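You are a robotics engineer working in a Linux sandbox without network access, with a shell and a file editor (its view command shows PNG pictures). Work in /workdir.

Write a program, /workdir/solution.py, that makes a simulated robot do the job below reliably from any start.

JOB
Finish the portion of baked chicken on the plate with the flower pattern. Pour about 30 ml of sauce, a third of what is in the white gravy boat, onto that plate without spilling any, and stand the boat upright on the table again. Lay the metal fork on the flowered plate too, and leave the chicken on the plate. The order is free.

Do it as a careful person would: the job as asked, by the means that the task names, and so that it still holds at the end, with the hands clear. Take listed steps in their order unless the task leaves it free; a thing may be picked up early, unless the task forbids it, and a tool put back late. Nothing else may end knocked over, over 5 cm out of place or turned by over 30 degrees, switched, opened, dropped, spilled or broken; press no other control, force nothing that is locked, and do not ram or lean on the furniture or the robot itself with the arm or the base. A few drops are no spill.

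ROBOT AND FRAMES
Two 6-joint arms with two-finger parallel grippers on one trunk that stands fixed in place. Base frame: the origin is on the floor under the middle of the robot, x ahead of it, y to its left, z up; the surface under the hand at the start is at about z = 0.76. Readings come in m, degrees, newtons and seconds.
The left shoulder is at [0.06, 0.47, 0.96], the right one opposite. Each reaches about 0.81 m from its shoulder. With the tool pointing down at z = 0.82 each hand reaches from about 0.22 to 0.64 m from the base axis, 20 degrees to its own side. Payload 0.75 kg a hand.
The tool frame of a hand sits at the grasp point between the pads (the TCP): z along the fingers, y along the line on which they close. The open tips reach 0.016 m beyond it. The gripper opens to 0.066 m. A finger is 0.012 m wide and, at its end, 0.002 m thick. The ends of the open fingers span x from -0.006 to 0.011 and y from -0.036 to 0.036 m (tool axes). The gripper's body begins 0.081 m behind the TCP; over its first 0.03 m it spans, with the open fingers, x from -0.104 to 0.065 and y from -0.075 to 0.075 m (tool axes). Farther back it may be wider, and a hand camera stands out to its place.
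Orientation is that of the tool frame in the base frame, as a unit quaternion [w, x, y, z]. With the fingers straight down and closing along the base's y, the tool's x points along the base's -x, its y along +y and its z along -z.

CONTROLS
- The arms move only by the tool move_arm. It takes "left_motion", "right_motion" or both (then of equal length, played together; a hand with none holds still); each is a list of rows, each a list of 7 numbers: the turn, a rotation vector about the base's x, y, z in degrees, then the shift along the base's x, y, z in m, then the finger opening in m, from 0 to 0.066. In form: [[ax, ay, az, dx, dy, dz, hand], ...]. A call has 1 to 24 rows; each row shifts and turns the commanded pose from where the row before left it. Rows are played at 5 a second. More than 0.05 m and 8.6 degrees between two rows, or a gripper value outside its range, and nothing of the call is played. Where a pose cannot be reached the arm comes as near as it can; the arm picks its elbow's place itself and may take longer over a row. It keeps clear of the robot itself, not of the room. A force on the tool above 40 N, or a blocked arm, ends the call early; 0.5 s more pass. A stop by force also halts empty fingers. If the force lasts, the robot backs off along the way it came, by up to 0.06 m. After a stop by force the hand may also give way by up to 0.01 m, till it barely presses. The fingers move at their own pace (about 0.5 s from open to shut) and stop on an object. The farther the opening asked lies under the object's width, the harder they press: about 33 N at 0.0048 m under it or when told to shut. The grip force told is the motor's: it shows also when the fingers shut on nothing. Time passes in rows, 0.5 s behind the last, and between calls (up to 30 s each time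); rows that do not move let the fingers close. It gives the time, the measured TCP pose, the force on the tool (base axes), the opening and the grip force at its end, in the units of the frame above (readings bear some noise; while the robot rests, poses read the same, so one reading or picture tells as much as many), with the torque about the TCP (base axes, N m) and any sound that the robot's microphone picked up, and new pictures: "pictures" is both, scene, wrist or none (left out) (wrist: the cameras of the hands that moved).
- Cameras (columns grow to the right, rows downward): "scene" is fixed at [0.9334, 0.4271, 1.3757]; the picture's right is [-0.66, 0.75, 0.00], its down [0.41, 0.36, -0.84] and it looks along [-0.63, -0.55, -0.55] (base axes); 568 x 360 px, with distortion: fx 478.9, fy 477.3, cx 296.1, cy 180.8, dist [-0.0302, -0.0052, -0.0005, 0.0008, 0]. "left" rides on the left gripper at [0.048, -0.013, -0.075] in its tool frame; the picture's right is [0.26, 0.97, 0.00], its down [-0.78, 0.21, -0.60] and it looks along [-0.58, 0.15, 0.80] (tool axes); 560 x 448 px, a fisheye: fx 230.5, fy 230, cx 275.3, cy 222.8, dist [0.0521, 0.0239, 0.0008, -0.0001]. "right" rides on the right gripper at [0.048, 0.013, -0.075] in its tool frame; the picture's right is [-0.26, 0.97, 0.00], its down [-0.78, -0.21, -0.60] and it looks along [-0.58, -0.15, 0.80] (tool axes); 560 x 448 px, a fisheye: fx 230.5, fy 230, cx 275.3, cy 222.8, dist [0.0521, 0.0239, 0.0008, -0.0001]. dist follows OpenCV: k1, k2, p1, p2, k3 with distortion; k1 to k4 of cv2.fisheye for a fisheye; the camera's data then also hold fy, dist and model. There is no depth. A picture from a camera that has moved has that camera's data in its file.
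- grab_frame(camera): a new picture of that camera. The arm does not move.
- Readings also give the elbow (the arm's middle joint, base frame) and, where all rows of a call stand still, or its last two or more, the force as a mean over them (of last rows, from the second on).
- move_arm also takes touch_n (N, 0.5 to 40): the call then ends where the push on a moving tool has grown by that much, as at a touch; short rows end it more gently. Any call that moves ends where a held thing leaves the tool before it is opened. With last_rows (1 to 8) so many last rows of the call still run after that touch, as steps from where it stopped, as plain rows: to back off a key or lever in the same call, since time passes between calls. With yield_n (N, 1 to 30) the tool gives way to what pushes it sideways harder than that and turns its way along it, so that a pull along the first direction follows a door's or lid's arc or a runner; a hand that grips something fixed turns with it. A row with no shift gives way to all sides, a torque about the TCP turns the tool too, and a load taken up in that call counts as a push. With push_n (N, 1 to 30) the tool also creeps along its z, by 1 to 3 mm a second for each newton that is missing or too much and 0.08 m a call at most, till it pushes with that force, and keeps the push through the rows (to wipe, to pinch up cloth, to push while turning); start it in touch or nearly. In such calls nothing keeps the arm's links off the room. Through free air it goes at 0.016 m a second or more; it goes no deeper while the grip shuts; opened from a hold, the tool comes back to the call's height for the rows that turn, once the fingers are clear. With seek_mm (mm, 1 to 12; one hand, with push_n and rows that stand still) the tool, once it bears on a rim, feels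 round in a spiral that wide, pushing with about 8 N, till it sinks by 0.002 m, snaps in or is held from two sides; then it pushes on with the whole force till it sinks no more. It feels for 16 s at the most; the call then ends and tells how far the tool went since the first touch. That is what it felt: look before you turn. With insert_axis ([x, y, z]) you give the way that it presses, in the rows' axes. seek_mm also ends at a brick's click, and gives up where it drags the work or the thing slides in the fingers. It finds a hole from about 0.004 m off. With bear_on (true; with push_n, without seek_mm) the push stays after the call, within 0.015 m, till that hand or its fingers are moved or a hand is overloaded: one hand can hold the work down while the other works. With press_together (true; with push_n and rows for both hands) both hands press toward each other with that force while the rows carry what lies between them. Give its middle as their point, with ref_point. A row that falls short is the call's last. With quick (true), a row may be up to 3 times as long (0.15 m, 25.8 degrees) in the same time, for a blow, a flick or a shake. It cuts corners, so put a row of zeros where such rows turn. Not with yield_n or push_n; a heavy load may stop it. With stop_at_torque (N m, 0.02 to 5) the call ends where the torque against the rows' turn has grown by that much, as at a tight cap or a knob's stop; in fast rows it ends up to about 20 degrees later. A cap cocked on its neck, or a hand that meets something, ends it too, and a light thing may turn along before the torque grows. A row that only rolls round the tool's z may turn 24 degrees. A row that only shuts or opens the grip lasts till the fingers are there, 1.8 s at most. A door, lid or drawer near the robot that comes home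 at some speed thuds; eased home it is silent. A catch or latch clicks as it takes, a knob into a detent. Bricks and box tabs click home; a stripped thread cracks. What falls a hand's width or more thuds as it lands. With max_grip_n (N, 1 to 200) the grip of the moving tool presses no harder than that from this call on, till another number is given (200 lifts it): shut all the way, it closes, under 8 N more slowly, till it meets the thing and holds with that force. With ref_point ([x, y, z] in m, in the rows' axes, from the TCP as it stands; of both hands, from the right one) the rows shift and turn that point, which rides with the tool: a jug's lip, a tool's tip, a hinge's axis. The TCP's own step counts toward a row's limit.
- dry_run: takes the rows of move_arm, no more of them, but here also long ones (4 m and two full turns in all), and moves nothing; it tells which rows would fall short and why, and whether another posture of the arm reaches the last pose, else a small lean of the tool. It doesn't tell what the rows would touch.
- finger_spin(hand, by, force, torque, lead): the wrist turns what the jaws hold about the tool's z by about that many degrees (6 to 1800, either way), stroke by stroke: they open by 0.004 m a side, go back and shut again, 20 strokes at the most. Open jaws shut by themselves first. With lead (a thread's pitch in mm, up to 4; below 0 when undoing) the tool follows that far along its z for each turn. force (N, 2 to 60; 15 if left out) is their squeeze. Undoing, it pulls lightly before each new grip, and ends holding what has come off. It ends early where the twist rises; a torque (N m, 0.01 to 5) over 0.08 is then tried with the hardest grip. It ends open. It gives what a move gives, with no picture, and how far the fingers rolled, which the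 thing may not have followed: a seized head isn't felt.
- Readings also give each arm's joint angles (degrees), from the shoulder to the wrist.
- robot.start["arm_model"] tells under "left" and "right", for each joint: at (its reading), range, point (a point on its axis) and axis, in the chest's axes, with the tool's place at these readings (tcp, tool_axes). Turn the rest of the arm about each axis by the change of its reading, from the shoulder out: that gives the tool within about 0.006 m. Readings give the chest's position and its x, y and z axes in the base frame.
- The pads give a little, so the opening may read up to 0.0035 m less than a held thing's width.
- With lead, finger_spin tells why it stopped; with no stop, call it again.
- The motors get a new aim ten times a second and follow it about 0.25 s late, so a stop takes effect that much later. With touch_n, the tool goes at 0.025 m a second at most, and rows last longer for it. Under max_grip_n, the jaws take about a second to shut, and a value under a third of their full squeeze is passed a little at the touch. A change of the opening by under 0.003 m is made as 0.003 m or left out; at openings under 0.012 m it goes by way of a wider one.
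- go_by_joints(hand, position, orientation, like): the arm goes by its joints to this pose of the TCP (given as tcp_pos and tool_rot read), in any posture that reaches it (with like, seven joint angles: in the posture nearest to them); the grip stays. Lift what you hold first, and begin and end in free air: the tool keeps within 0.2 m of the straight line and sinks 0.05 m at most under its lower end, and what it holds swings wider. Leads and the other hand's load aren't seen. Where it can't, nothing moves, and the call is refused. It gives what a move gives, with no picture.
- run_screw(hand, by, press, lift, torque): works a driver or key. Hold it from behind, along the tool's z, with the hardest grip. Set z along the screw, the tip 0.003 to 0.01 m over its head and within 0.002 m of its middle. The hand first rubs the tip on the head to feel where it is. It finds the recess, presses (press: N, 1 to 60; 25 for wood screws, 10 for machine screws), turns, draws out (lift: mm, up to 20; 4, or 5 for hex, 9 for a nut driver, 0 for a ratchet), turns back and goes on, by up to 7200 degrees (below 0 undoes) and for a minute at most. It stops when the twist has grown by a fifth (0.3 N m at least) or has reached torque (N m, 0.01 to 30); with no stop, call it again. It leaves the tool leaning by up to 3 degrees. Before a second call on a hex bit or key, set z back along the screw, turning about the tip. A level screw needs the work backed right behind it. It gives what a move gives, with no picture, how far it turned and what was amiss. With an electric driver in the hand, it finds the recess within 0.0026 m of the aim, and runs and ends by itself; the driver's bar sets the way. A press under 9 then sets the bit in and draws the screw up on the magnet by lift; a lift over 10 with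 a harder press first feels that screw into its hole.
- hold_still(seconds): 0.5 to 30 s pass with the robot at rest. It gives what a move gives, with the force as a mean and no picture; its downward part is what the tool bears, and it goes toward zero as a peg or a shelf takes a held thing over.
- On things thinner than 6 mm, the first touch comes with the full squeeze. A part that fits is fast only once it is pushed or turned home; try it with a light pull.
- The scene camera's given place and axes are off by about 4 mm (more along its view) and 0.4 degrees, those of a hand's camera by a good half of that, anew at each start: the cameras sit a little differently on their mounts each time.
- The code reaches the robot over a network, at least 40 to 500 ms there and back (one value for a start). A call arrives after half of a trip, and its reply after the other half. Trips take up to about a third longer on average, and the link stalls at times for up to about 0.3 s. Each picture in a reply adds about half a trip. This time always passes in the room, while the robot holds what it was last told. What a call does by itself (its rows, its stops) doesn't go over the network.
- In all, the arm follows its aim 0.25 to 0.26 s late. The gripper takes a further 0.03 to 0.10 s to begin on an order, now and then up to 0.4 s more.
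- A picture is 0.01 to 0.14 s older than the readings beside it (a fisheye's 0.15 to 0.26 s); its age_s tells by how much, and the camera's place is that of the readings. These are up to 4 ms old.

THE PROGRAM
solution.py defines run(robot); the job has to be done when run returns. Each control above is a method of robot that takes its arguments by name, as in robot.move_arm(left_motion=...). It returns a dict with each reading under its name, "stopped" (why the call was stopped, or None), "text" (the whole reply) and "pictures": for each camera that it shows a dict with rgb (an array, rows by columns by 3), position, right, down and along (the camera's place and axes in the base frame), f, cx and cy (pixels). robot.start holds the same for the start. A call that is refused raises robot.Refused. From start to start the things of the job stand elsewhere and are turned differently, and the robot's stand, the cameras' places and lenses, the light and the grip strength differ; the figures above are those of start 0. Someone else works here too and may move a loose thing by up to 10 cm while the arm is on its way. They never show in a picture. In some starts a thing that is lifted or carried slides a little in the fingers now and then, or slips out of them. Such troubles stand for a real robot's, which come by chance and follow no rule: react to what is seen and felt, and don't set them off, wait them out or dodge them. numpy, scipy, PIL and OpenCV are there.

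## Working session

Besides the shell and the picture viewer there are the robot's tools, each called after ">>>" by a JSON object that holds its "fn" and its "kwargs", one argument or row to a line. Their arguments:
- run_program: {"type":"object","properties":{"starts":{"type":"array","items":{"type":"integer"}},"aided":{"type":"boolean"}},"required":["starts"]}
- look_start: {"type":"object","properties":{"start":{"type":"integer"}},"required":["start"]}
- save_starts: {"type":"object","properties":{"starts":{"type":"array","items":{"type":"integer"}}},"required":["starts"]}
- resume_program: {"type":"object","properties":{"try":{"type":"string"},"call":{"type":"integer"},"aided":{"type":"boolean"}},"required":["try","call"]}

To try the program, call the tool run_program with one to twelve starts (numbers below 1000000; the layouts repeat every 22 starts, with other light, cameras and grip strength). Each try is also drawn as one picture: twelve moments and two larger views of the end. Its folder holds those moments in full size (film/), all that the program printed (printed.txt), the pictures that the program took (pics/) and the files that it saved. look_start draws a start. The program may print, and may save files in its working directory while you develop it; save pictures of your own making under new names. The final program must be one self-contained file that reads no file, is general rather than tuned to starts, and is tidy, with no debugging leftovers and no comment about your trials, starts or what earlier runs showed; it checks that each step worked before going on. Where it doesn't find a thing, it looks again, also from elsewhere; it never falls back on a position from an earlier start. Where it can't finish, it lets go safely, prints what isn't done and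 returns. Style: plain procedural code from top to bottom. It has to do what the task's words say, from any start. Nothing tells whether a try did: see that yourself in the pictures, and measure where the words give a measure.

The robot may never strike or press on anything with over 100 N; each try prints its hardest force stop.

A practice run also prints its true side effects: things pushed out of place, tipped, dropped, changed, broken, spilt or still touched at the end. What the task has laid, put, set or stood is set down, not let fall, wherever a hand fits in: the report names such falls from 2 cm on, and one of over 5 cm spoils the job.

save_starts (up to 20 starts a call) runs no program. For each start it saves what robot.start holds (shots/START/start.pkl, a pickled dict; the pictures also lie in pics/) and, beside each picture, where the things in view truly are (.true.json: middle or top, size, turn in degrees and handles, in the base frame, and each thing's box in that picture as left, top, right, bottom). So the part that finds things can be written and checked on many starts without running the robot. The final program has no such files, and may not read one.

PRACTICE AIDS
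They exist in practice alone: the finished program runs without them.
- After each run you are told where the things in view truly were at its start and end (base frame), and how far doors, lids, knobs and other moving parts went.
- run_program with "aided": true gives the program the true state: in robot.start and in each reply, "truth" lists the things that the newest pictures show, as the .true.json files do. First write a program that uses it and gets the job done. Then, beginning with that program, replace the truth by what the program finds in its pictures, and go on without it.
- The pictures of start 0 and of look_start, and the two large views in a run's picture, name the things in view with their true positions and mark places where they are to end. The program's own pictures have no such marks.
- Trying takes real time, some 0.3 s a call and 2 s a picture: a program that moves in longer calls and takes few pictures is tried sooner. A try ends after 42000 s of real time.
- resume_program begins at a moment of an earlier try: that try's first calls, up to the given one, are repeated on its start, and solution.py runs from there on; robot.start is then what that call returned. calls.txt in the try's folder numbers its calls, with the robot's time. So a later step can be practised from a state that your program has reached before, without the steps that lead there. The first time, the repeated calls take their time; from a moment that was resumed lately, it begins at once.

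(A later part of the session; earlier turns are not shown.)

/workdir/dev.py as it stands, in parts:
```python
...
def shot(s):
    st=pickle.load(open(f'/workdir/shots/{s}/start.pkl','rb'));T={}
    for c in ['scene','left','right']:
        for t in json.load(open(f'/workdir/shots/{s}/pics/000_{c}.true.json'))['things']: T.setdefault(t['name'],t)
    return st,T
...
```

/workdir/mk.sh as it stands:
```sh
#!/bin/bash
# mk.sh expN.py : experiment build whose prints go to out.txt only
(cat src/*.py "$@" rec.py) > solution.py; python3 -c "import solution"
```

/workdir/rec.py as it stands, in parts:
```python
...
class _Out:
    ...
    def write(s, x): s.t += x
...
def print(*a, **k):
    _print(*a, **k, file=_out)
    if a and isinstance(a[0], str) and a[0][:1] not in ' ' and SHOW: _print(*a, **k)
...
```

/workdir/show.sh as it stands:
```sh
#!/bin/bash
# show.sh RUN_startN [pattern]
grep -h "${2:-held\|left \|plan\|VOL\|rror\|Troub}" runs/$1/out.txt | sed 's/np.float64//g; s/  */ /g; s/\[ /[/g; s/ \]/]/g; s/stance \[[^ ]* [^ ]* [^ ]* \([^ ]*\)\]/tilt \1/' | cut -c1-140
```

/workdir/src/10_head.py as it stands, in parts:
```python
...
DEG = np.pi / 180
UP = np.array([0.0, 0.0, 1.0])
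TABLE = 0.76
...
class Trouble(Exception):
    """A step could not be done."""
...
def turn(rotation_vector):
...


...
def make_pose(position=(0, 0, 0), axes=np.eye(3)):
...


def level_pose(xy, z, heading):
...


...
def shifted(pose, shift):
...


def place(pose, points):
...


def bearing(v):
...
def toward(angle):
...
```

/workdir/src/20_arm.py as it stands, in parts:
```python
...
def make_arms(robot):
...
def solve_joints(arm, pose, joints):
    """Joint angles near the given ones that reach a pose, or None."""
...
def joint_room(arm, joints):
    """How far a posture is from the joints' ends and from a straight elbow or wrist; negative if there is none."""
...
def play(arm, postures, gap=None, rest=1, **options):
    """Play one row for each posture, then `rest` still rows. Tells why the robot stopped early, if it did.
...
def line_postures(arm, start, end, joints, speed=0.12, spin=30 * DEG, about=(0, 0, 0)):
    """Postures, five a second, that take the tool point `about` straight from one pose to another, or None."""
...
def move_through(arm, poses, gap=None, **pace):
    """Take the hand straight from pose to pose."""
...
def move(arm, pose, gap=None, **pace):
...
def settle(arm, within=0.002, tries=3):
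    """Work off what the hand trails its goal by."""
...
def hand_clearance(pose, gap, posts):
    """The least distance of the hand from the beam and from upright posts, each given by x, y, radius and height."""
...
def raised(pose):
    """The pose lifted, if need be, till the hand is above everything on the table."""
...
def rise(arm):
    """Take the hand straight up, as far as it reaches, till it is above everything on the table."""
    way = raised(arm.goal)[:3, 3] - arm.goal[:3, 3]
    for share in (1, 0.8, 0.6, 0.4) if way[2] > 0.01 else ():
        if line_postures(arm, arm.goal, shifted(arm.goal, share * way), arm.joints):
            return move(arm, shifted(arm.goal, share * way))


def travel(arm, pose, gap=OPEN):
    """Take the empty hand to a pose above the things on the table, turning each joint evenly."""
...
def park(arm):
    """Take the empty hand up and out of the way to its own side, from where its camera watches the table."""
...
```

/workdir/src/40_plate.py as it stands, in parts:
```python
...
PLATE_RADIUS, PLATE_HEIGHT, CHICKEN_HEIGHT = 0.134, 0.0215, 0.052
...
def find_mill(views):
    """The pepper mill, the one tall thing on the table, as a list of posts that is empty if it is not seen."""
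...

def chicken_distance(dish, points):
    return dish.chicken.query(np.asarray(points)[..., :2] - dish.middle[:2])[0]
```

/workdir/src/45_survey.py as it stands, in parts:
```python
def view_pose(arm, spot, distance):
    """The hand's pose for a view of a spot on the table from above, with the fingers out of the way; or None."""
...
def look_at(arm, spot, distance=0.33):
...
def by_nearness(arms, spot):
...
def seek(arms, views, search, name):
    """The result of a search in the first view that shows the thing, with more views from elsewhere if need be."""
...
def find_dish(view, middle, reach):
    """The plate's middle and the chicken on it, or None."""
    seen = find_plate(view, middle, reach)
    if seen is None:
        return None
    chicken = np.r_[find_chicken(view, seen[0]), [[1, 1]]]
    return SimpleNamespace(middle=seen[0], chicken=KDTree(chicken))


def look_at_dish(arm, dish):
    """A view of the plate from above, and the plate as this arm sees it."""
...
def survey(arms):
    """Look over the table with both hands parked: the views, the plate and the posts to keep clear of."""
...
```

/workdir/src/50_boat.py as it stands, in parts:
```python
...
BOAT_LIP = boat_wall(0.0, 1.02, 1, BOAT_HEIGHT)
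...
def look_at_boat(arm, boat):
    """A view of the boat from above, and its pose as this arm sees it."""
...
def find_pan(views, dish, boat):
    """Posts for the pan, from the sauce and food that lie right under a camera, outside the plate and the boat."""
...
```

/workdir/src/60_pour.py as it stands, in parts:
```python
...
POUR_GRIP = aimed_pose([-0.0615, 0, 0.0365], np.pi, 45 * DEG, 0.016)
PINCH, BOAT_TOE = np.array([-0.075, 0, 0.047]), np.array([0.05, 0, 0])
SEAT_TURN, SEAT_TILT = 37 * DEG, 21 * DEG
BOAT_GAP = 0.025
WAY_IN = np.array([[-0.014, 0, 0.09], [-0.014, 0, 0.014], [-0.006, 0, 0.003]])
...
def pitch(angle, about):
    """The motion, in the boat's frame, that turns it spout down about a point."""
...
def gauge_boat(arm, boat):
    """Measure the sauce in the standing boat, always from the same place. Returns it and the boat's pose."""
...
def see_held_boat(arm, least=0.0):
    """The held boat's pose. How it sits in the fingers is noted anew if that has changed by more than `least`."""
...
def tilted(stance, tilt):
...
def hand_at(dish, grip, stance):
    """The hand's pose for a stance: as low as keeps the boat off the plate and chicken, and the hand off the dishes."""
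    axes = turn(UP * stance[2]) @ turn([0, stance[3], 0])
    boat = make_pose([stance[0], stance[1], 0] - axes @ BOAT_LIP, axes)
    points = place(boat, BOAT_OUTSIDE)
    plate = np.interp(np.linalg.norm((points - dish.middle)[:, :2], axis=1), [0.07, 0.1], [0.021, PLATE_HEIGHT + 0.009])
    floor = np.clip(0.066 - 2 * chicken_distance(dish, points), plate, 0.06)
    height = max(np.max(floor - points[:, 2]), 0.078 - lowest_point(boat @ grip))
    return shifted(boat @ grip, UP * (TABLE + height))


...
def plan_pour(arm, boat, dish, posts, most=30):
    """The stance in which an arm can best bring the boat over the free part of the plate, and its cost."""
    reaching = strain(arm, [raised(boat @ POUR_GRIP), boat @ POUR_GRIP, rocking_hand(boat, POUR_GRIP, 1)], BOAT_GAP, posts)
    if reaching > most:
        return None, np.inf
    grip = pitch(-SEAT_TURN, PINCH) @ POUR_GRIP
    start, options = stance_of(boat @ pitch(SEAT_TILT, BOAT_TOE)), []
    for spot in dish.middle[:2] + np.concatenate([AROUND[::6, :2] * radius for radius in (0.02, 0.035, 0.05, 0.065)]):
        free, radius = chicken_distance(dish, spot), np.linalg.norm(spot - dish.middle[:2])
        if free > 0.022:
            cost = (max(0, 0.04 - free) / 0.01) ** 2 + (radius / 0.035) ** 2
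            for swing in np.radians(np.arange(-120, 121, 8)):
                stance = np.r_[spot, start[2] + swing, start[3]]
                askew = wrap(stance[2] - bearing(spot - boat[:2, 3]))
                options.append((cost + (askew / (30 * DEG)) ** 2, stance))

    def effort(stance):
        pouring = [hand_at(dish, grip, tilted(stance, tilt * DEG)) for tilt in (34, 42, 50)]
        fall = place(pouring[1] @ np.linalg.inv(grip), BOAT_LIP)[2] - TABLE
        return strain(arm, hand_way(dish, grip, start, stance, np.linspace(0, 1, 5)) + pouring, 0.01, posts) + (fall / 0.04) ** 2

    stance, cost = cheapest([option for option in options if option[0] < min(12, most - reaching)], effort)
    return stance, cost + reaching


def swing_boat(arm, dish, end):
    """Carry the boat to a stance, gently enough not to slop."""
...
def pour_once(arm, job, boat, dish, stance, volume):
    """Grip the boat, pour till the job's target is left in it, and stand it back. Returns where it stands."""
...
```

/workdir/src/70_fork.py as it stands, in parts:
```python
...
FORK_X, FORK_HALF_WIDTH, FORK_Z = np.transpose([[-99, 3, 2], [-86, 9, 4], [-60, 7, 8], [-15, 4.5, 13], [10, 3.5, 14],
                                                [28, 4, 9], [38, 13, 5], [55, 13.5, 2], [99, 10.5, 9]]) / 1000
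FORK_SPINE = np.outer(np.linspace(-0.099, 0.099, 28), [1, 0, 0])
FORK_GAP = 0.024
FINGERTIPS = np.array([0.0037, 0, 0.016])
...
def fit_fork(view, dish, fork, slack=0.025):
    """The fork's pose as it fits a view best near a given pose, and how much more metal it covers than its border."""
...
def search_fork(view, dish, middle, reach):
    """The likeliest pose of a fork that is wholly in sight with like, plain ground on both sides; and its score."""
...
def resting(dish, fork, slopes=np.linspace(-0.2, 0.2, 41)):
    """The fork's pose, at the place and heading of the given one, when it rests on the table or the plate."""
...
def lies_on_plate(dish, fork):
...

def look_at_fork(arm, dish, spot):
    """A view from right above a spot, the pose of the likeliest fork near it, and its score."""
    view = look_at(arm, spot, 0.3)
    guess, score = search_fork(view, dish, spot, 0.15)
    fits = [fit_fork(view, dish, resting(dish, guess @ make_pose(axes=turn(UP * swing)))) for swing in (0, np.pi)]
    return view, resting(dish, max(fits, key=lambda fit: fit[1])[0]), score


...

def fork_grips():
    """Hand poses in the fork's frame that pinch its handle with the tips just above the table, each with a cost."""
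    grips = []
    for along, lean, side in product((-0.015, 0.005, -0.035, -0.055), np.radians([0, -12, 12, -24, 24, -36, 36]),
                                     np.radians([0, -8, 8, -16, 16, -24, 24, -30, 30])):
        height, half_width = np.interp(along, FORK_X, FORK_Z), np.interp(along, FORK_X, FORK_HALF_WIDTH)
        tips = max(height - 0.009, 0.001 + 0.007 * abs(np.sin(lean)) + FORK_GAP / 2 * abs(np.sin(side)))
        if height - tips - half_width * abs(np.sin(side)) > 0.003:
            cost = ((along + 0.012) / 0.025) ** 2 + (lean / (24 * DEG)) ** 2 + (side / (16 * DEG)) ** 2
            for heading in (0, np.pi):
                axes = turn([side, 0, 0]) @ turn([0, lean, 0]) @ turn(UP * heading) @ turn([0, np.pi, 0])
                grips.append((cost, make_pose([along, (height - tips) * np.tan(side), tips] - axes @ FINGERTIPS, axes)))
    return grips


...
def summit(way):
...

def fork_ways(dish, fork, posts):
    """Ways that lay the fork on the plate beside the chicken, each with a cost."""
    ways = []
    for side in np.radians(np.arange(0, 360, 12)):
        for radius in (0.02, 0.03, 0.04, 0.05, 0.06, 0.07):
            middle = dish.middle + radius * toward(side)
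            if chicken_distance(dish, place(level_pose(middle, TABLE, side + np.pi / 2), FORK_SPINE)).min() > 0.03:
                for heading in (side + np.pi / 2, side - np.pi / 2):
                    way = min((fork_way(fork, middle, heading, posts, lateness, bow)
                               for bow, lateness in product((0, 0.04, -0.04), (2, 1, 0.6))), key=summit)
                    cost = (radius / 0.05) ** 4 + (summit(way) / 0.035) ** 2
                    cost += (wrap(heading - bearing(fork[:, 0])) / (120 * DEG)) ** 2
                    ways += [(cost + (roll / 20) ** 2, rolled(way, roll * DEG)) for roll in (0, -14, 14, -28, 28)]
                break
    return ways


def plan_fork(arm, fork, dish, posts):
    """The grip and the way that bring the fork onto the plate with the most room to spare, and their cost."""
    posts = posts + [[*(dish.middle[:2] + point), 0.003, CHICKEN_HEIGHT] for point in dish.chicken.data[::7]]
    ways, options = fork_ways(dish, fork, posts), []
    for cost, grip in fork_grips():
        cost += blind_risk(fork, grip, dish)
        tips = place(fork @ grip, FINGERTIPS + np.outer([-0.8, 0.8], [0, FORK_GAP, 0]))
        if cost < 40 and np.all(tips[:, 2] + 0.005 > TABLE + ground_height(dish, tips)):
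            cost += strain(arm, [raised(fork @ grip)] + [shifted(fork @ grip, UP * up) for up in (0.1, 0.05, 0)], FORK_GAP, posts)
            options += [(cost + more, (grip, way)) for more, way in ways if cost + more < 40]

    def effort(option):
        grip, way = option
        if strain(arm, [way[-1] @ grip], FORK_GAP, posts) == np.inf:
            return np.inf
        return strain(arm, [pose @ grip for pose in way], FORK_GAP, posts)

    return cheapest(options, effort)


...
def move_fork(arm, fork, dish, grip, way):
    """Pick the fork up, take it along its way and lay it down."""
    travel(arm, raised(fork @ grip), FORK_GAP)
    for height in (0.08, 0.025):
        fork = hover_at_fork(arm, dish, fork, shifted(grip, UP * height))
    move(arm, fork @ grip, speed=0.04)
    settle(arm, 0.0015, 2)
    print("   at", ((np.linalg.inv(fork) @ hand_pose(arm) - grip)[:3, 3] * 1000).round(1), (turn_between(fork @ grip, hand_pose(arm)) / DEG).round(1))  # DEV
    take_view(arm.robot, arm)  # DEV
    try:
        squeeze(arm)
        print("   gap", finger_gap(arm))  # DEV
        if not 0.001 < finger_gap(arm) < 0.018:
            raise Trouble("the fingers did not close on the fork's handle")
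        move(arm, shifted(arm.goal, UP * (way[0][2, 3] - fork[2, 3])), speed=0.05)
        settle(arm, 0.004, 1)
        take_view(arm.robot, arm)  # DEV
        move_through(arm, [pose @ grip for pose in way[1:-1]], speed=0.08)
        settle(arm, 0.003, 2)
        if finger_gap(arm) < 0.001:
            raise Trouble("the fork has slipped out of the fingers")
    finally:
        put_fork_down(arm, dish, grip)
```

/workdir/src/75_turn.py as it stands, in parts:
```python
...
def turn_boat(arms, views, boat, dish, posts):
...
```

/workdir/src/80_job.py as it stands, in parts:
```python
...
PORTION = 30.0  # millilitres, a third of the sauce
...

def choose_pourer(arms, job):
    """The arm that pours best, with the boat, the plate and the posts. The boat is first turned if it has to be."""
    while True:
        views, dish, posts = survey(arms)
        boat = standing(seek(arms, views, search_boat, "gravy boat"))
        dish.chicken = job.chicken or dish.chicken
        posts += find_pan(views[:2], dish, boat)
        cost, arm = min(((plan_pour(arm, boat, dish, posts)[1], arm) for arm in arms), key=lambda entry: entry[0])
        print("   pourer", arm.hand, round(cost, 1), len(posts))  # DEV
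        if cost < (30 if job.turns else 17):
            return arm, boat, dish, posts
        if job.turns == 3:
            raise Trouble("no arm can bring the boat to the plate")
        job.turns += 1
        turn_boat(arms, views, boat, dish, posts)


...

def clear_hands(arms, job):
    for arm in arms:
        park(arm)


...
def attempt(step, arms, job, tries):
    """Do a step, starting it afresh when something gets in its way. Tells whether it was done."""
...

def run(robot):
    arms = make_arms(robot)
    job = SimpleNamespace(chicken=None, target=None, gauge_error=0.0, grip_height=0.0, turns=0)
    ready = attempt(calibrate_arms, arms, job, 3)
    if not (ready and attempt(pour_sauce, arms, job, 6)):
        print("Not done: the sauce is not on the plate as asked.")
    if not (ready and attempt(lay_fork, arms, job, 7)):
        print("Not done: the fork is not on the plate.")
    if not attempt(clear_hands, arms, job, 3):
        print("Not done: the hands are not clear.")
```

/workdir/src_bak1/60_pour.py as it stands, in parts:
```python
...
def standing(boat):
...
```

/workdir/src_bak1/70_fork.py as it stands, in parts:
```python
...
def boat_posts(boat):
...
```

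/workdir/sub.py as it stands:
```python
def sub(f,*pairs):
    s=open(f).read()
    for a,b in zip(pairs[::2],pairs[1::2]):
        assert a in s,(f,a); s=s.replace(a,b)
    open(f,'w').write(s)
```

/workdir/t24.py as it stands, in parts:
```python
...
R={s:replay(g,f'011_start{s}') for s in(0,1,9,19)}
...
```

View /workdir/v/a.png

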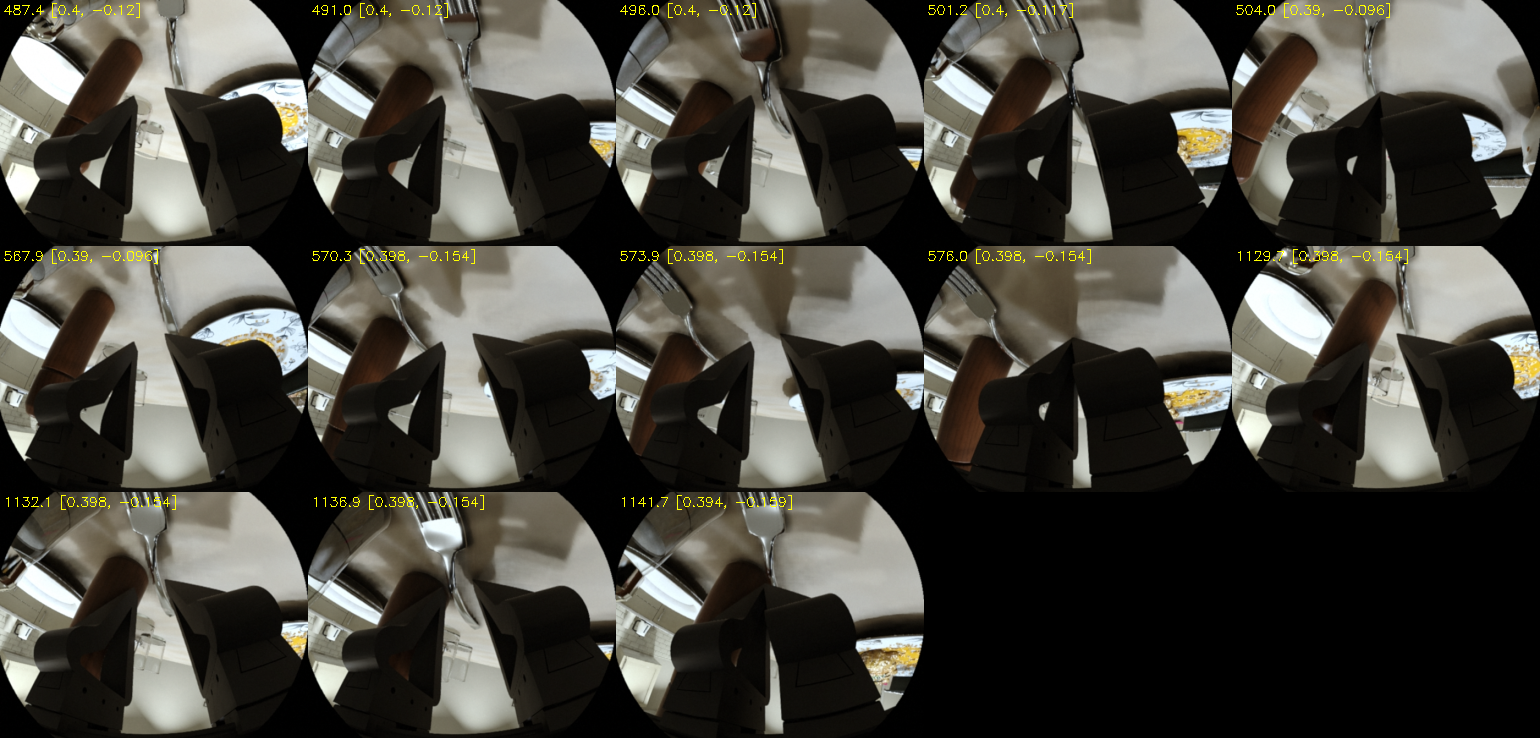

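```bash
cd /workdir; cp -r src src_bak2; python3 - <<'E'
from sub import sub
f='src/70_fork.py'
s=open(f).read();a=s.index('def look_at_fork');b=s.index('def fork_grips')
s=s[:a]+'''def look_at_fork(arm, dish, spot, reach):
    """A view from right above a spot, the pose of the likeliest fork within reach of it, and its score."""
    view = look_at(arm, spot, 0.3)
    dish = find_dish(view, dish.middle, 0.03) or dish
    guess, score = search_fork(view, dish, spot, reach)
    fits = [fit_fork(view, dish, resting(dish, guess @ make_pose(axes=turn(UP * swing)))) for swing in (0, np.pi)]
    return view, resting(dish, max(fits, key=lambda fit: fit[1])[0]), score


def find_fork(arms, views, dish):
    """Look down on likely spots, then on others around the plate, till one clearly shows the fork."""
    guesses = sorted((search_fork(view, dish, dish.middle, 0.3) for view in views), key=lambda guess: -guess[1])
    spots = [guess[:3, 3] for guess, _ in guesses[:2]] + list(dish.middle + 0.19 * toward(np.radians([-135, 180, -95])))
    spots += [dish.middle] + list(dish.middle + 0.22 * toward(np.radians([-115, -155, 140, -40, 90])))
    best, best_score = None, 0.33
    for spot in spots:
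        arm = by_nearness(arms, spot)[0]
        if best_score < 0.43 and view_pose(arm, spot, 0.3) is not None:
            _, fork, score = look_at_fork(arm, dish, spot, 0.15)
            if score > best_score:
                best, best_score = fork, score
    if best is None:
        raise Trouble("the fork is not to be seen")
    return best


def narrow_gap(along):
    """An opening that just clears the fork's handle at a place along it."""
    return 2 * np.interp(along, FORK_X, FORK_HALF_WIDTH) + 0.007


'''+s[b:]
open(f,'w').write(s)
sub(f,'max(height - 0.009, 0.001 + 0.007 * abs(np.sin(lean)) + FORK_GAP / 2 * abs(np.sin(side)))','max(height - 0.011, 0.0005 + 0.006 * abs(np.sin(lean)) + narrow_gap(along) / 2 * abs(np.sin(side)))',
'(-0.015, 0.005, -0.035, -0.055)','(-0.015, 0.005, -0.03, -0.045, -0.06)',
'''    move(arm, fork @ grip, speed=0.04)
    settle(arm, 0.0015, 2)
''','''    move(arm, shifted(fork @ grip, UP * 0.005), speed=0.04)
    settle(arm, 0.002, 2)
    play(arm, [], gap=narrow_gap(place(grip, FINGERTIPS)[0]), rest=2)
    move(arm, fork @ grip, speed=0.02)
    settle(arm, 0.0015, 1)
''','def fork_ways(dish, fork, posts):\n    """Ways that lay the fork on the plate beside the chicken, each with a cost."""',
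'def fork_ways(dish, fork, posts, stance):\n    """Ways that lay the fork on the plate, beside the chicken and away from a pouring stance, each with a cost."""',
'''    ways = []
    for side in np.radians(np.arange(0, 360, 12)):
        for radius in (0.02, 0.03, 0.04, 0.05, 0.06, 0.07):
''','''    ways, under_boat = [], KDTree(stance[:2] - np.outer(np.linspace(0, 0.1, 6), toward(stance[2])[:2]))
    for side in np.radians(np.arange(0, 360, 10)):
        for radius in np.arange(0.02, 0.081, 0.005):
''','''            if chicken_distance(dish, place(level_pose(middle, TABLE, side + np.pi / 2), FORK_SPINE)).min() > 0.03:
                for heading in (side + np.pi / 2, side - np.pi / 2):
''','''            spine = place(level_pose(middle, TABLE, side + np.pi / 2), FORK_SPINE)
            apart = under_boat.query(spine[:, :2])[0].min()
            if chicken_distance(dish, spine).min() > 0.028 and apart > 0.045:
                for heading in (side + np.pi / 2, side - np.pi / 2):
''','cost = (radius / 0.05) ** 4 + (summit(way) / 0.035) ** 2','cost = (radius / 0.07) ** 4 + (summit(way) / 0.035) ** 2 + (max(0, 0.08 - apart) / 0.012) ** 2',
'def plan_fork(arm, fork, dish, posts):','def plan_fork(arm, fork, dish, posts, stance):','fork_ways(dish, fork, posts), []','fork_ways(dish, fork, posts, stance), []')

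sub('src/45_survey.py','chicken=KDTree(chicken))','chicken=KDTree(chicken), fork=KDTree([[1, 1]]))','''"""The plate's middle and the chicken on it, or None."""''','''"""The plate's middle and, measured from it, the points that the chicken covers; or None."""''')
sub('src/40_plate.py','def chicken_distance','''def fork_distance(dish, points):
    return dish.fork.query(np.asarray(points)[..., :2] - dish.middle[:2])[0]


def chicken_distance''')
sub('src/60_pour.py','[0.021, PLATE_HEIGHT + 0.009]','[0.025, PLATE_HEIGHT + 0.014]',
'''    height = max(np.max(floor''','''    floor = np.maximum(floor, np.minimum(0.09 - 2 * fork_distance(dish, points), 0.05))
    height = max(np.max(floor''','off the plate and chicken, and the hand off the dishes','off the plate and its load, and the hand off the dishes',
'free, radius = chicken_distance(dish, spot), np.linalg.norm(spot - dish.middle[:2])','free = min(chicken_distance(dish, spot), fork_distance(dish, spot) - 0.018)\n        radius = np.linalg.norm(spot - dish.middle[:2])')

sub('src/20_arm.py','''    """Take the hand straight up, as far as it reaches, till it is above everything on the table."""
    way = raised(arm.goal)[:3, 3] - arm.goal[:3, 3]
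    for share in (1, 0.8, 0.6, 0.4) if way[2] > 0.01 else ():
        if line_postures(arm, arm.goal, shifted(arm.goal, share * way), arm.joints):
            return move(arm, shifted(arm.goal, share * way))
''','''    """Take the hand up till it is above everything on the table; at the end inward too, if the elbow would straighten."""
    way, inward = (raised(arm.goal) - arm.goal)[:3, 3], toward(bearing(arm.shoulder - arm.goal[:3, 3]))
    for share, back in product((1, 0.8, 0.6), (0, 0.03, 0.06, 0.1)) if way[2] > 0.01 else ():
        bend, top = shifted(arm.goal, 0.65 * share * way), shifted(arm.goal, share * way + back * inward)
        ends = [solve_joints(arm, pose, arm.joints) for pose in (bend, top)]
        if all(joint_room(arm, joints) > 0 for joints in ends) and ends[1][2] > 46 * DEG:
            return move_through(arm, [bend, top] if back else [top])
''')

f='src/80_job.py';s=open(f).read();a=s.index('def choose_pourer');b=s.index('def clear_hands')
s=s[:a]+'''def note_load(dish, job):
    """Give the plate, as it was just seen, what is known to lie on it."""
    dish.chicken = job.chicken or dish.chicken
    dish.fork = dish.fork if job.fork is None else KDTree(place(job.fork, FORK_SPINE)[:, :2])
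    return dish


def ready_boat(arms, job):
    """Look over the table and turn the boat if it has to be. Returns what was seen and how best to pour."""
    while True:
        views, dish, posts = survey(arms)
        boat = standing(seek(arms, views, search_boat, "gravy boat"))
        posts += find_pan(views[:2], dish, boat)
        stance, cost, arm = min(((*plan_pour(arm, boat, note_load(dish, job), posts), arm) for arm in arms),
                                key=lambda plan: plan[1])
        print("   pourer", arm.hand, round(cost, 1), len(posts))  # DEV
        if cost < (30 if job.turns else 17):
            return SimpleNamespace(views=views, dish=dish, posts=posts, boat=boat, pourer=arm, stance=stance)
        if job.turns == 3:
            raise Trouble("no arm can bring the boat to the plate")
        job.turns += 1
        turn_boat(arms, views, boat, dish, posts)


def fork_on_plate(view, dish, expected):
    """The fork's pose, measured from the plate's middle, if a view shows it on the plate about where expected."""
    fork, score = fit_fork(view, dish, resting(dish, expected))
    print("   on plate", round(score, 2), (fork - expected)[:2, 3].round(3), (fork[:2, 3] - dish.middle[:2]).round(3), round(bearing(fork[:, 0]) / DEG))  # DEV
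    return shifted(fork, -dish.middle) if score > 0.33 and lies_on_plate(dish, fork) else None


def lay_fork(arms, job):
    """Bring the fork onto the plate with the arm that does it best, and see that it lies there."""
    job.fork = None
    table = ready_boat(arms, job)
    guess, plans = find_fork(arms, table.views, table.dish), []
    for arm in by_nearness(arms, guess[:3, 3]):
        if view_pose(arm, guess[:3, 3], 0.3) is None or view_pose(arm, table.dish.middle, 0.33) is None:
            continue
        dish_view, dish = look_at_dish(arm, table.dish)
        fork_view, fork, score = look_at_fork(arm, note_load(dish, job), guess[:3, 3], 0.03)
        if score > 0.2:
            if lies_on_plate(dish, fork):
                job.fork = shifted(fork, -dish.middle)
                return
            posts = find_mill(table.views + [fork_view, dish_view]) + boat_posts(table.boat)
            plan, cost = plan_fork(arm, fork, dish, posts, table.stance)
            print("   fork plan", arm.hand, round(cost, 1), plan and (place(plan[0], FINGERTIPS).round(3), (np.arcsin(plan[0][:2, 2]) / DEG).round(), (plan[1][-1][:2, 3] - dish.middle[:2]).round(3), round(summit(plan[1]), 3)))  # DEV
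            plans += [(cost, arm, fork, dish, *plan)] if plan else []
            if cost < 14:
                break
    if not plans:
        raise Trouble("no arm can bring the fork to the plate")
    _, arm, fork, dish, grip, way = min(plans, key=lambda plan: plan[0])
    park(arm.other)
    move_fork(arm, fork, dish, grip, way)
    job.fork = fork_on_plate(*look_at_dish(arm, dish), way[-1])
    if job.fork is None:
        raise Trouble("the fork is not to be seen where it was laid")


def pour_sauce(arms, job):
    """Pour what is still missing of the portion, and measure what is left in the boat."""
    table = ready_boat(arms, job)
    arm = table.pourer
    dish = note_load(look_at_dish(arm, table.dish)[1], job)
    job.chicken, job.dish, job.pourer = dish.chicken, dish, arm
    boat = look_at_boat(arm, table.boat)[1]
    stance, cost = plan_pour(arm, boat, dish, table.posts)
    if stance is None:
        raise Trouble(f"the {arm.hand} arm cannot bring the boat to the plate")
    print("   plan", np.r_[(stance[:2] - dish.middle[:2]) * 1000, stance[2:] / DEG].round(), round(cost, 1))  # DEV
    travel(arm, raised(boat @ shifted(POUR_GRIP, WAY_IN[0])), BOAT_GAP)
    gauged, boat = gauge_boat(arm, boat)
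    if job.target is None:
        if abs(gauged - 3 * PORTION) > PORTION:
            raise Trouble("the level of the sauce is not to be seen")
        job.gauge_error = np.clip(gauged - 3 * PORTION, -2, 2)
        job.target = gauged - job.gauge_error - PORTION
    if gauged - job.gauge_error > job.target + SHORTFALL:
        boat = pour_once(arm, job, boat, dish, stance, gauged - job.gauge_error)
        gauged, boat = gauge_boat(arm, boat)
    poured = job.target + PORTION - (gauged - job.gauge_error)
    print(f"By the level in the boat, {poured:.0f} ml of sauce have been poured.")
    print("   VOL", round(job.target + PORTION + job.gauge_error, 1), round(poured, 1))  # DEV
    if poured < PORTION - SHORTFALL:
        raise Trouble("too little sauce has been poured")


def keep_fork(arms, job):
    """See that the fork still lies on the plate after the pouring, and lay it there if it does not."""
    if job.fork is not None and job.pourer is not None:
        view = look_at(job.pourer, job.dish.middle)
        job.fork = fork_on_plate(view, job.dish, shifted(job.fork, job.dish.middle))
    if job.fork is None:
        lay_fork(arms, job)


'''+s[b:]
a=s.index('def run(')
s=s[:a]+'''def run(robot):
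    arms = make_arms(robot)
    job = SimpleNamespace(chicken=None, fork=None, dish=None, pourer=None, target=None,
                          gauge_error=0.0, grip_height=0.0, turns=0)
    ready = attempt(calibrate_arms, arms, job, 3)
    if ready:
        attempt(lay_fork, arms, job, 10)
    if not (ready and attempt(pour_sauce, arms, job, 6)):
        print("Not done: the sauce is not on the plate as asked.")
    if not (ready and attempt(keep_fork, arms, job, 3)):
        print("Not done: the fork is not on the plate.")
    if not attempt(clear_hands, arms, job, 3):
        print("Not done: the hands are not clear.")
'''
open(f,'w').write(s)
sub('src/80_job.py','    job.fork = fork_on_plate(*look_at_dish(arm, dish), way[-1])','    job.fork = fork_on_plate(*look_at_dish(arm, dish), way[-1])')
E
cat > exp14.py <<'E'
def _tagged(f):
    def g(arms, job):
        arms[0].robot.tag = f.__name__
        print('   ==', f.__name__, arms[0].reply['t'], arms[1].reply['t'])
        return f(arms, job)
    return g
def let_sauce_run(arm, dish, stance, volume, target):
    swing_boat(arm, dish, tilted(stance, 30 * DEG)); settle(arm, 0.003, 1); see_held_boat(arm, least=0.003)
SHORTFALL = 6
_ps = pour_sauce
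def pour_sauce(arms, job):
    try: _ps(arms, job)
    except Trouble as e:
        if 'too little' not in str(e): raise
calibrate_arms, pour_sauce, lay_fork, clear_hands = map(_tagged, (calibrate_arms, pour_sauce, lay_fork, clear_hands))
E
cat > t60.py <<'E'
exec(open('t55.py').read().split('for s in map')[0])
def scene(s):
    st,T=shot(s);arms=make_arms(SimpleNamespace(start=st))
    P=np.array(T['flowered plate']['centre'])+[0,0,.01];dish=SimpleNamespace(middle=P,chicken=KDTree(ch),fork=KDTree([[1,1]]));b=T['gravy boat'];B=level_pose(b['centre'],TABLE,(b['yaw']+180)*DEG)
    if s in(4,12): B=level_pose(P[:2]+[-.2,.1],TABLE,-75*DEG)
    f=T['dinner fork'];F=level_pose(f['centre'],TABLE,f['yaw']*DEG)
    return arms,dish,B,F,[[P[0]-.13,P[1]-.245,.026,.18]],(pan+[*P[:2],0,0]).tolist()
def tell(s,arms,dish,B,F,mill,panp,stn,again=True):
    t=time.time();P=dish.middle;R=[]
    for a in by_nearness(arms,F[:3,3]):
        plan,c=plan_fork(a,F,dish,mill+boat_posts(B),stn)
        if plan:R.append((c,a,plan))
        if c<14:break
    if not R: print(s,(F[:2,3]-P[:2]).round(3),round(bearing(F[:,0])/DEG),'NONE',round(time.time()-t),flush=True);return
    c,a,(grip,W)=min(R,key=lambda r:r[0]);G=W[-1];o=''
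    other=[[P[0]-.22,P[1]-.25,.021,.088],[P[0],P[1]-.27,.04,.092],[P[0]+.115,P[1]-.26,.04,.092]];H=[w@grip for w in [F]+W]
    if again:
        d2=SimpleNamespace(middle=P,chicken=dish.chicken,fork=KDTree(place(G,FORK_SPINE)[:,:2]-P[:2]));s2,c2=plan_pour(arms[0],B,d2,mill+panp);gp=pitch(-SEAT_TURN,PINCH)@POUR_GRIP
        lip=place(hand_at(d2,gp,tilted(s2,42*DEG))@np.linalg.inv(gp),BOAT_LIP)[2]-TABLE
        o=f'pour {((stn[:2]-P[:2])*1000).round()} {stn[2]/DEG:.0f} -> {((s2[:2]-P[:2])*1000).round()} {s2[2]/DEG:.0f} c{c2:.1f} lip{lip:.3f} fd{fork_distance(d2,s2[:2]):.3f}'
    print(s,(F[:2,3]-P[:2]).round(2),f'{a.hand[0]} c{c:.1f} x{place(grip,FINGERTIPS)[0]*1000:.0f} {(np.arcsin(grip[:2,2])/DEG).round()} at{bearing(G[:2,3]-P[:2])/DEG:.0f}/{np.linalg.norm(G[:2,3]-P[:2])*1000:.0f} roll{np.arcsin(G[2,1])/DEG:.0f} H{summit(W)*1000:.0f} mill{min(hand_clearance(p,FORK_GAP,mill) for p in H)*1000:.0f} oth{min(hand_clearance(p,FORK_GAP,other) for p in H)*1000:.0f}',o,round(time.time()-t),flush=True)
if __name__=='__main__':
  for s in map(int,sys.argv[1:]):
    arms,dish,B,F,mill,panp=scene(s);stn=plan_pour(arms[0],B,dish,mill+panp)[0];tell(s,arms,dish,B,F,mill,panp,stn)
E
(timeout 200 python3 t60.py 0 2 4 6 8 12 13 > a.txt 2>&1 & timeout 200 python3 t60.py 1 3 5 7 15 19 20 > b.txt 2>&1; wait); cat a.txt b.txt
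```

```text
81
0 [-0.21 -0.11] r c5.9 x-15 [-0.  0.] at-150/80 roll14 H38 mill62 oth72 pour [-28.  21.] -66 -> [-28.  21.] -66 c6.3 lip0.060 fd0.066 3
2 [-0.19 -0.1 ] r c6.3 x-15 [0. 0.] at-150/80 roll-28 H38 mill50 oth52 pour [-21.  28.] -58 -> [-21.  28.] -58 c6.1 lip0.060 fd0.076 3
4 [-0.14 -0.17] r c9.9 x-15 [-24.  22.] at-150/80 roll0 H38 mill19 oth41 pour [-21.  28.] -59 -> [-21.  28.] -59 c5.7 lip0.060 fd0.076 3
6 [-0.19 -0.17] r c8.3 x-15 [ 12. -16.] at-150/80 roll-14 H38 mill34 oth28 pour [-28.  21.] -58 -> [-28.  21.] -58 c5.7 lip0.060 fd0.066 3
8 [-0.05 -0.17] r c8.1 x-15 [-0.  0.] at-150/80 roll-14 H38 mill37 oth1 pour [-28.  21.] -66 -> [-28.  21.] -66 c6.7 lip0.060 fd0.066 3
12 [-0.14 -0.17] r c10.5 x-15 [-24.  22.] at-150/80 roll0 H38 mill18 oth37 pour [-21.  28.] -59 -> [-21.  28.] -59 c5.7 lip0.060 fd0.076 3
13 [-0.22 -0.09] r c9.5 x-15 [12.  0.] at-150/80 roll-28 H38 mill22 oth47 pour [-28.  21.] -58 -> [-28.  21.] -58 c5.7 lip0.060 fd0.066 3
81
1 [-0.19 -0.12] r c5.7 x-15 [-0.  0.] at-150/80 roll28 H38 mill71 oth67 pour [-21.  28.] -58 -> [-21.  28.] -58 c6.1 lip0.060 fd0.076 3
3 [-0.15 -0.19] r c13.0 x5 [-24.  22.] at-150/80 roll0 H38 mill16 oth18 pour [-28.  21.] -58 -> [-28.  21.] -58 c5.5 lip0.060 fd0.066 3
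5 [-0.18 -0.17] r c8.4 x-15 [ 12. -16.] at-150/80 roll-14 H38 mill30 oth25 pour [-28.  21.] -58 -> [-28.  21.] -58 c5.7 lip0.060 fd0.066 3
7 [-0.23 -0.1 ] r c7.9 x5 [-12.  -8.] at-150/80 roll-14 H38 mill47 oth45 pour [-28.  21.] -66 -> [-28.  21.] -66 c6.3 lip0.060 fd0.066 3
15 [-0.17 -0.18] l c10.0 x5 [-24.  15.] at-150/80 roll-14 H38 mill34 oth11 pour [-21.  28.] -50 -> [-21.  28.] -50 c5.4 lip0.060 fd0.076 4
19 [-0.18 -0.1 ] r c7.1 x5 [0. 0.] at-150/80 roll-14 H38 mill64 oth71 pour [-28.  21.] -66 -> [-28.  21.] -66 c6.3 lip0.060 fd0.066 3
20 [-0.11 -0.18] r c13.1 x-15 [ 12. -29.] at-150/80 roll0 H38 mill18 oth58 pour [-28.  21.] -66 -> [-28.  21.] -66 c6.3 lip0.060 fd0.066 2
```

```bash
cd /workdir; for r in 015_start8 019_start6 019_start7 020_start3 020_start11 020_start4; do echo $r; ./show.sh $r held | awk '{gsub(/[\[\]]/,"");printf "%s/%s/%s ", $7, $13, $15} END{print ""}'; done
python3 - <<'E'
from sub import sub
sub('src/70_fork.py','np.arange(0.02, 0.081, 0.005)','np.arange(0.02, 0.089, 0.004)','.min() > 0.028 and','.min() > 0.026 and')
E
cat > t61.py <<'E'
from t60 import *
rng=np.random.default_rng(int(sys.argv[1]));n=0
while n<40:
    s=int(rng.integers(22));arms,dish,B,F,mill,panp=scene(s);P=dish.middle
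    F=shifted(F,toward(rng.uniform(0,7))*rng.uniform(.04,.1));sp=place(F,FORK_SPINE)[:,:2]
    obs=np.array(mill+boat_posts(B)+[[P[0],P[1],.125,0],[P[0]-.22,P[1]-.25,.021,.088],[P[0],P[1]-.27,.04,.092],[P[0]+.115,P[1]-.26,.04,.092]])
    if np.min(KDTree(sp).query(obs[:,:2])[0]-obs[:,2])<.012 or F[0,3]<P[0]-.255: continue
    n+=1;stn=plan_pour(arms[0],B,dish,mill+panp)[0];tell(s,arms,dish,B,F,mill,panp,stn,False)
E
./mk.sh exp14.py; (nohup python3 t61.py 0 > r0.txt 2>&1 &)
```

```text
015_start8
-0.5/-0.308/0.0024 0.2/-4.643/0.0196 0.2/-9.587/0.0376 0.2/-15.235/0.0601 0.2/-15.339/0.0722 0.3/21.256/0.0307 0.4/21.112/0.0303 0.4/21.363/0.0286 0.5/21.236/0.0275 0.6/33.407/0.0285 0.5/34.629/0.0321 0.6/36.83/0.0315 0.4/38.689/0.0318 0.6/40.534/0.0327 0.5/41.281/0.0319 0.8/41.698/0.0308 0.5/42.007/0.0321 0.7/42.476/0.0328 0.7/43.044/0.0322 0.7/43.212/0.0332 0.7/44.117/0.0302 0.6/44.827/0.0326 0.8/45.495/0.0322 0.7/45.369/0.0319 0.9/45.541/0.0295 0.6/44.983/0.0315 0.7/45.32/0.0301 0.7/45.284/0.0298 0.4/21.902/0.0234 0.4/21.573/0.0267 0.6/21.808/0.0289 0.5/21.591/0.032 0.3/0.263/0.0031 
019_start6
-0.2/-0.174/0.0027 11.4/6.297/0.0037 23.3/12.85/0.0044 35.7/19.392/0.0054 35.7/19.754/0.0165 35.7/20.846/0.0359 35.7/20.873/0.0368 35.7/20.789/0.0362 35.6/21.052/0.0361 35.7/33.23/0.0258 35.7/34.853/0.0288 35.7/36.718/0.028 35.7/38.897/0.0304 35.7/40.514/0.0335 35.8/41.013/0.0378 35.7/41.72/0.0392 35.7/43.228/0.0326 35.5/44.18/0.0308 35.8/45.266/0.032 35.5/44.913/0.0304 35.6/44.605/0.0266 35.4/45.305/0.0253 35.8/20.709/0.0389 35.7/21.5/0.0289 35.7/21.09/0.0343 35.6/20.58/0.0431 0.2/0.021/0.0027 
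019_start7
0./0.048/0.0021 10.5/5.328/0.0026 22.4/11.935/0.0032 35.2/19.362/0.0039 35.3/19.453/0.0183 35.3/20.905/0.0352 35.3/20.436/0.0407 35.3/20.447/0.0378 35.2/20.864/0.0341 33.9/32.361/0.024 34.2/36.165/0.0249 34.8/38.322/0.0268 34.8/39.306/0.0288 34.9/40.967/0.0328 34.9/41.405/0.0373 34.9/42.788/0.0356 35./44.147/0.0326 34.8/44.875/0.0319 34.7/45.79/0.0304 34.7/46.11/0.0307 34.8/45.533/0.0286 35./45.751/0.0289 34.8/46.573/0.025 35.5/21.7/0.0312 35.1/21.751/0.0268 35.2/21.722/0.0295 35.2/21.189/0.0334 1.3/1.364/0.002 
020_start3
-0.2/-0.118/0.0017 11.8/6.625/0.0028 23.9/13.589/0.0032 35.5/19.507/0.0038 35.7/19.7/0.0185 35.6/20.52/0.0366 35.6/20.752/0.0375 35.6/21.052/0.0357 35.8/21.463/0.0336 35.8/20.993/0.0369 35.6/33.029/0.0287 35.7/34.993/0.0279 35.7/36.806/0.0283 35.7/38.658/0.0286 35.9/40.684/0.0297 35.8/41.118/0.0324 35.8/41.979/0.0303 35.9/42.488/0.0313 35.7/42.738/0.0325 35.8/43.123/0.0332 35.5/43.461/0.0333 35.5/43.798/0.0355 35.5/44.501/0.0349 35.5/43.935/0.0315 35.5/43.934/0.0312 35.8/21.121/0.0368 35.8/21.37/0.0346 35.7/21.476/0.0332 35.7/20.788/0.0374 35.7/21.101/0.0379 1.9/1.331/0.002 
020_start11
-1.4/-1.146/0.0018 11.1/6.984/0.002 22.9/13.564/0.0031 37./21.899/0.0042 37./22.392/0.012 37.1/21.431/0.0373 37./21.19/0.0389 37.1/21.244/0.0366 37.6/21.81/0.0377 37.1/33.047/0.0274 37.5/35.722/0.0275 37.2/37.102/0.0287 37./39.232/0.0282 37.5/41.325/0.0306 37.3/41.762/0.0345 37.1/42.421/0.0369 36.9/43.711/0.0323 37.7/45.83/0.0326 36.7/44.862/0.0313 37./44.021/0.0326 37./44.148/0.0327 37.5/21.27/0.0398 37.2/21.479/0.0347 37.1/21.058/0.0364 37.1/20.997/0.0412 0.3/0.287/0.0016 
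020_start4
-0.7/-0.861/0.0023 10.1/5.512/0.0042 24.3/13.767/0.0053 36.8/21.056/0.0055 36.7/21.543/0.0141 36.9/21.33/0.0366 36.8/20.831/0.0401 37./21.421/0.0372 36.9/21.425/0.0381 36.5/32.963/0.0249 36.8/35.335/0.0264 36.9/37.204/0.0281 36.9/38.956/0.028 37./41.099/0.0303 36.9/41.713/0.0322 37.1/42.429/0.0343 36.9/42.701/0.0364 37./43.948/0.035 36.6/44.884/0.0321 36.7/44.369/0.0348 36.8/44.554/0.0285 36.9/21.513/0.0368 37./21.781/0.0327 36.9/21.291/0.0377 37./21.743/0.0381 2.4/1.744/0.0042 -0.5/-0.852/0.0027 stopped/the/thing stopped/the/thing 
```

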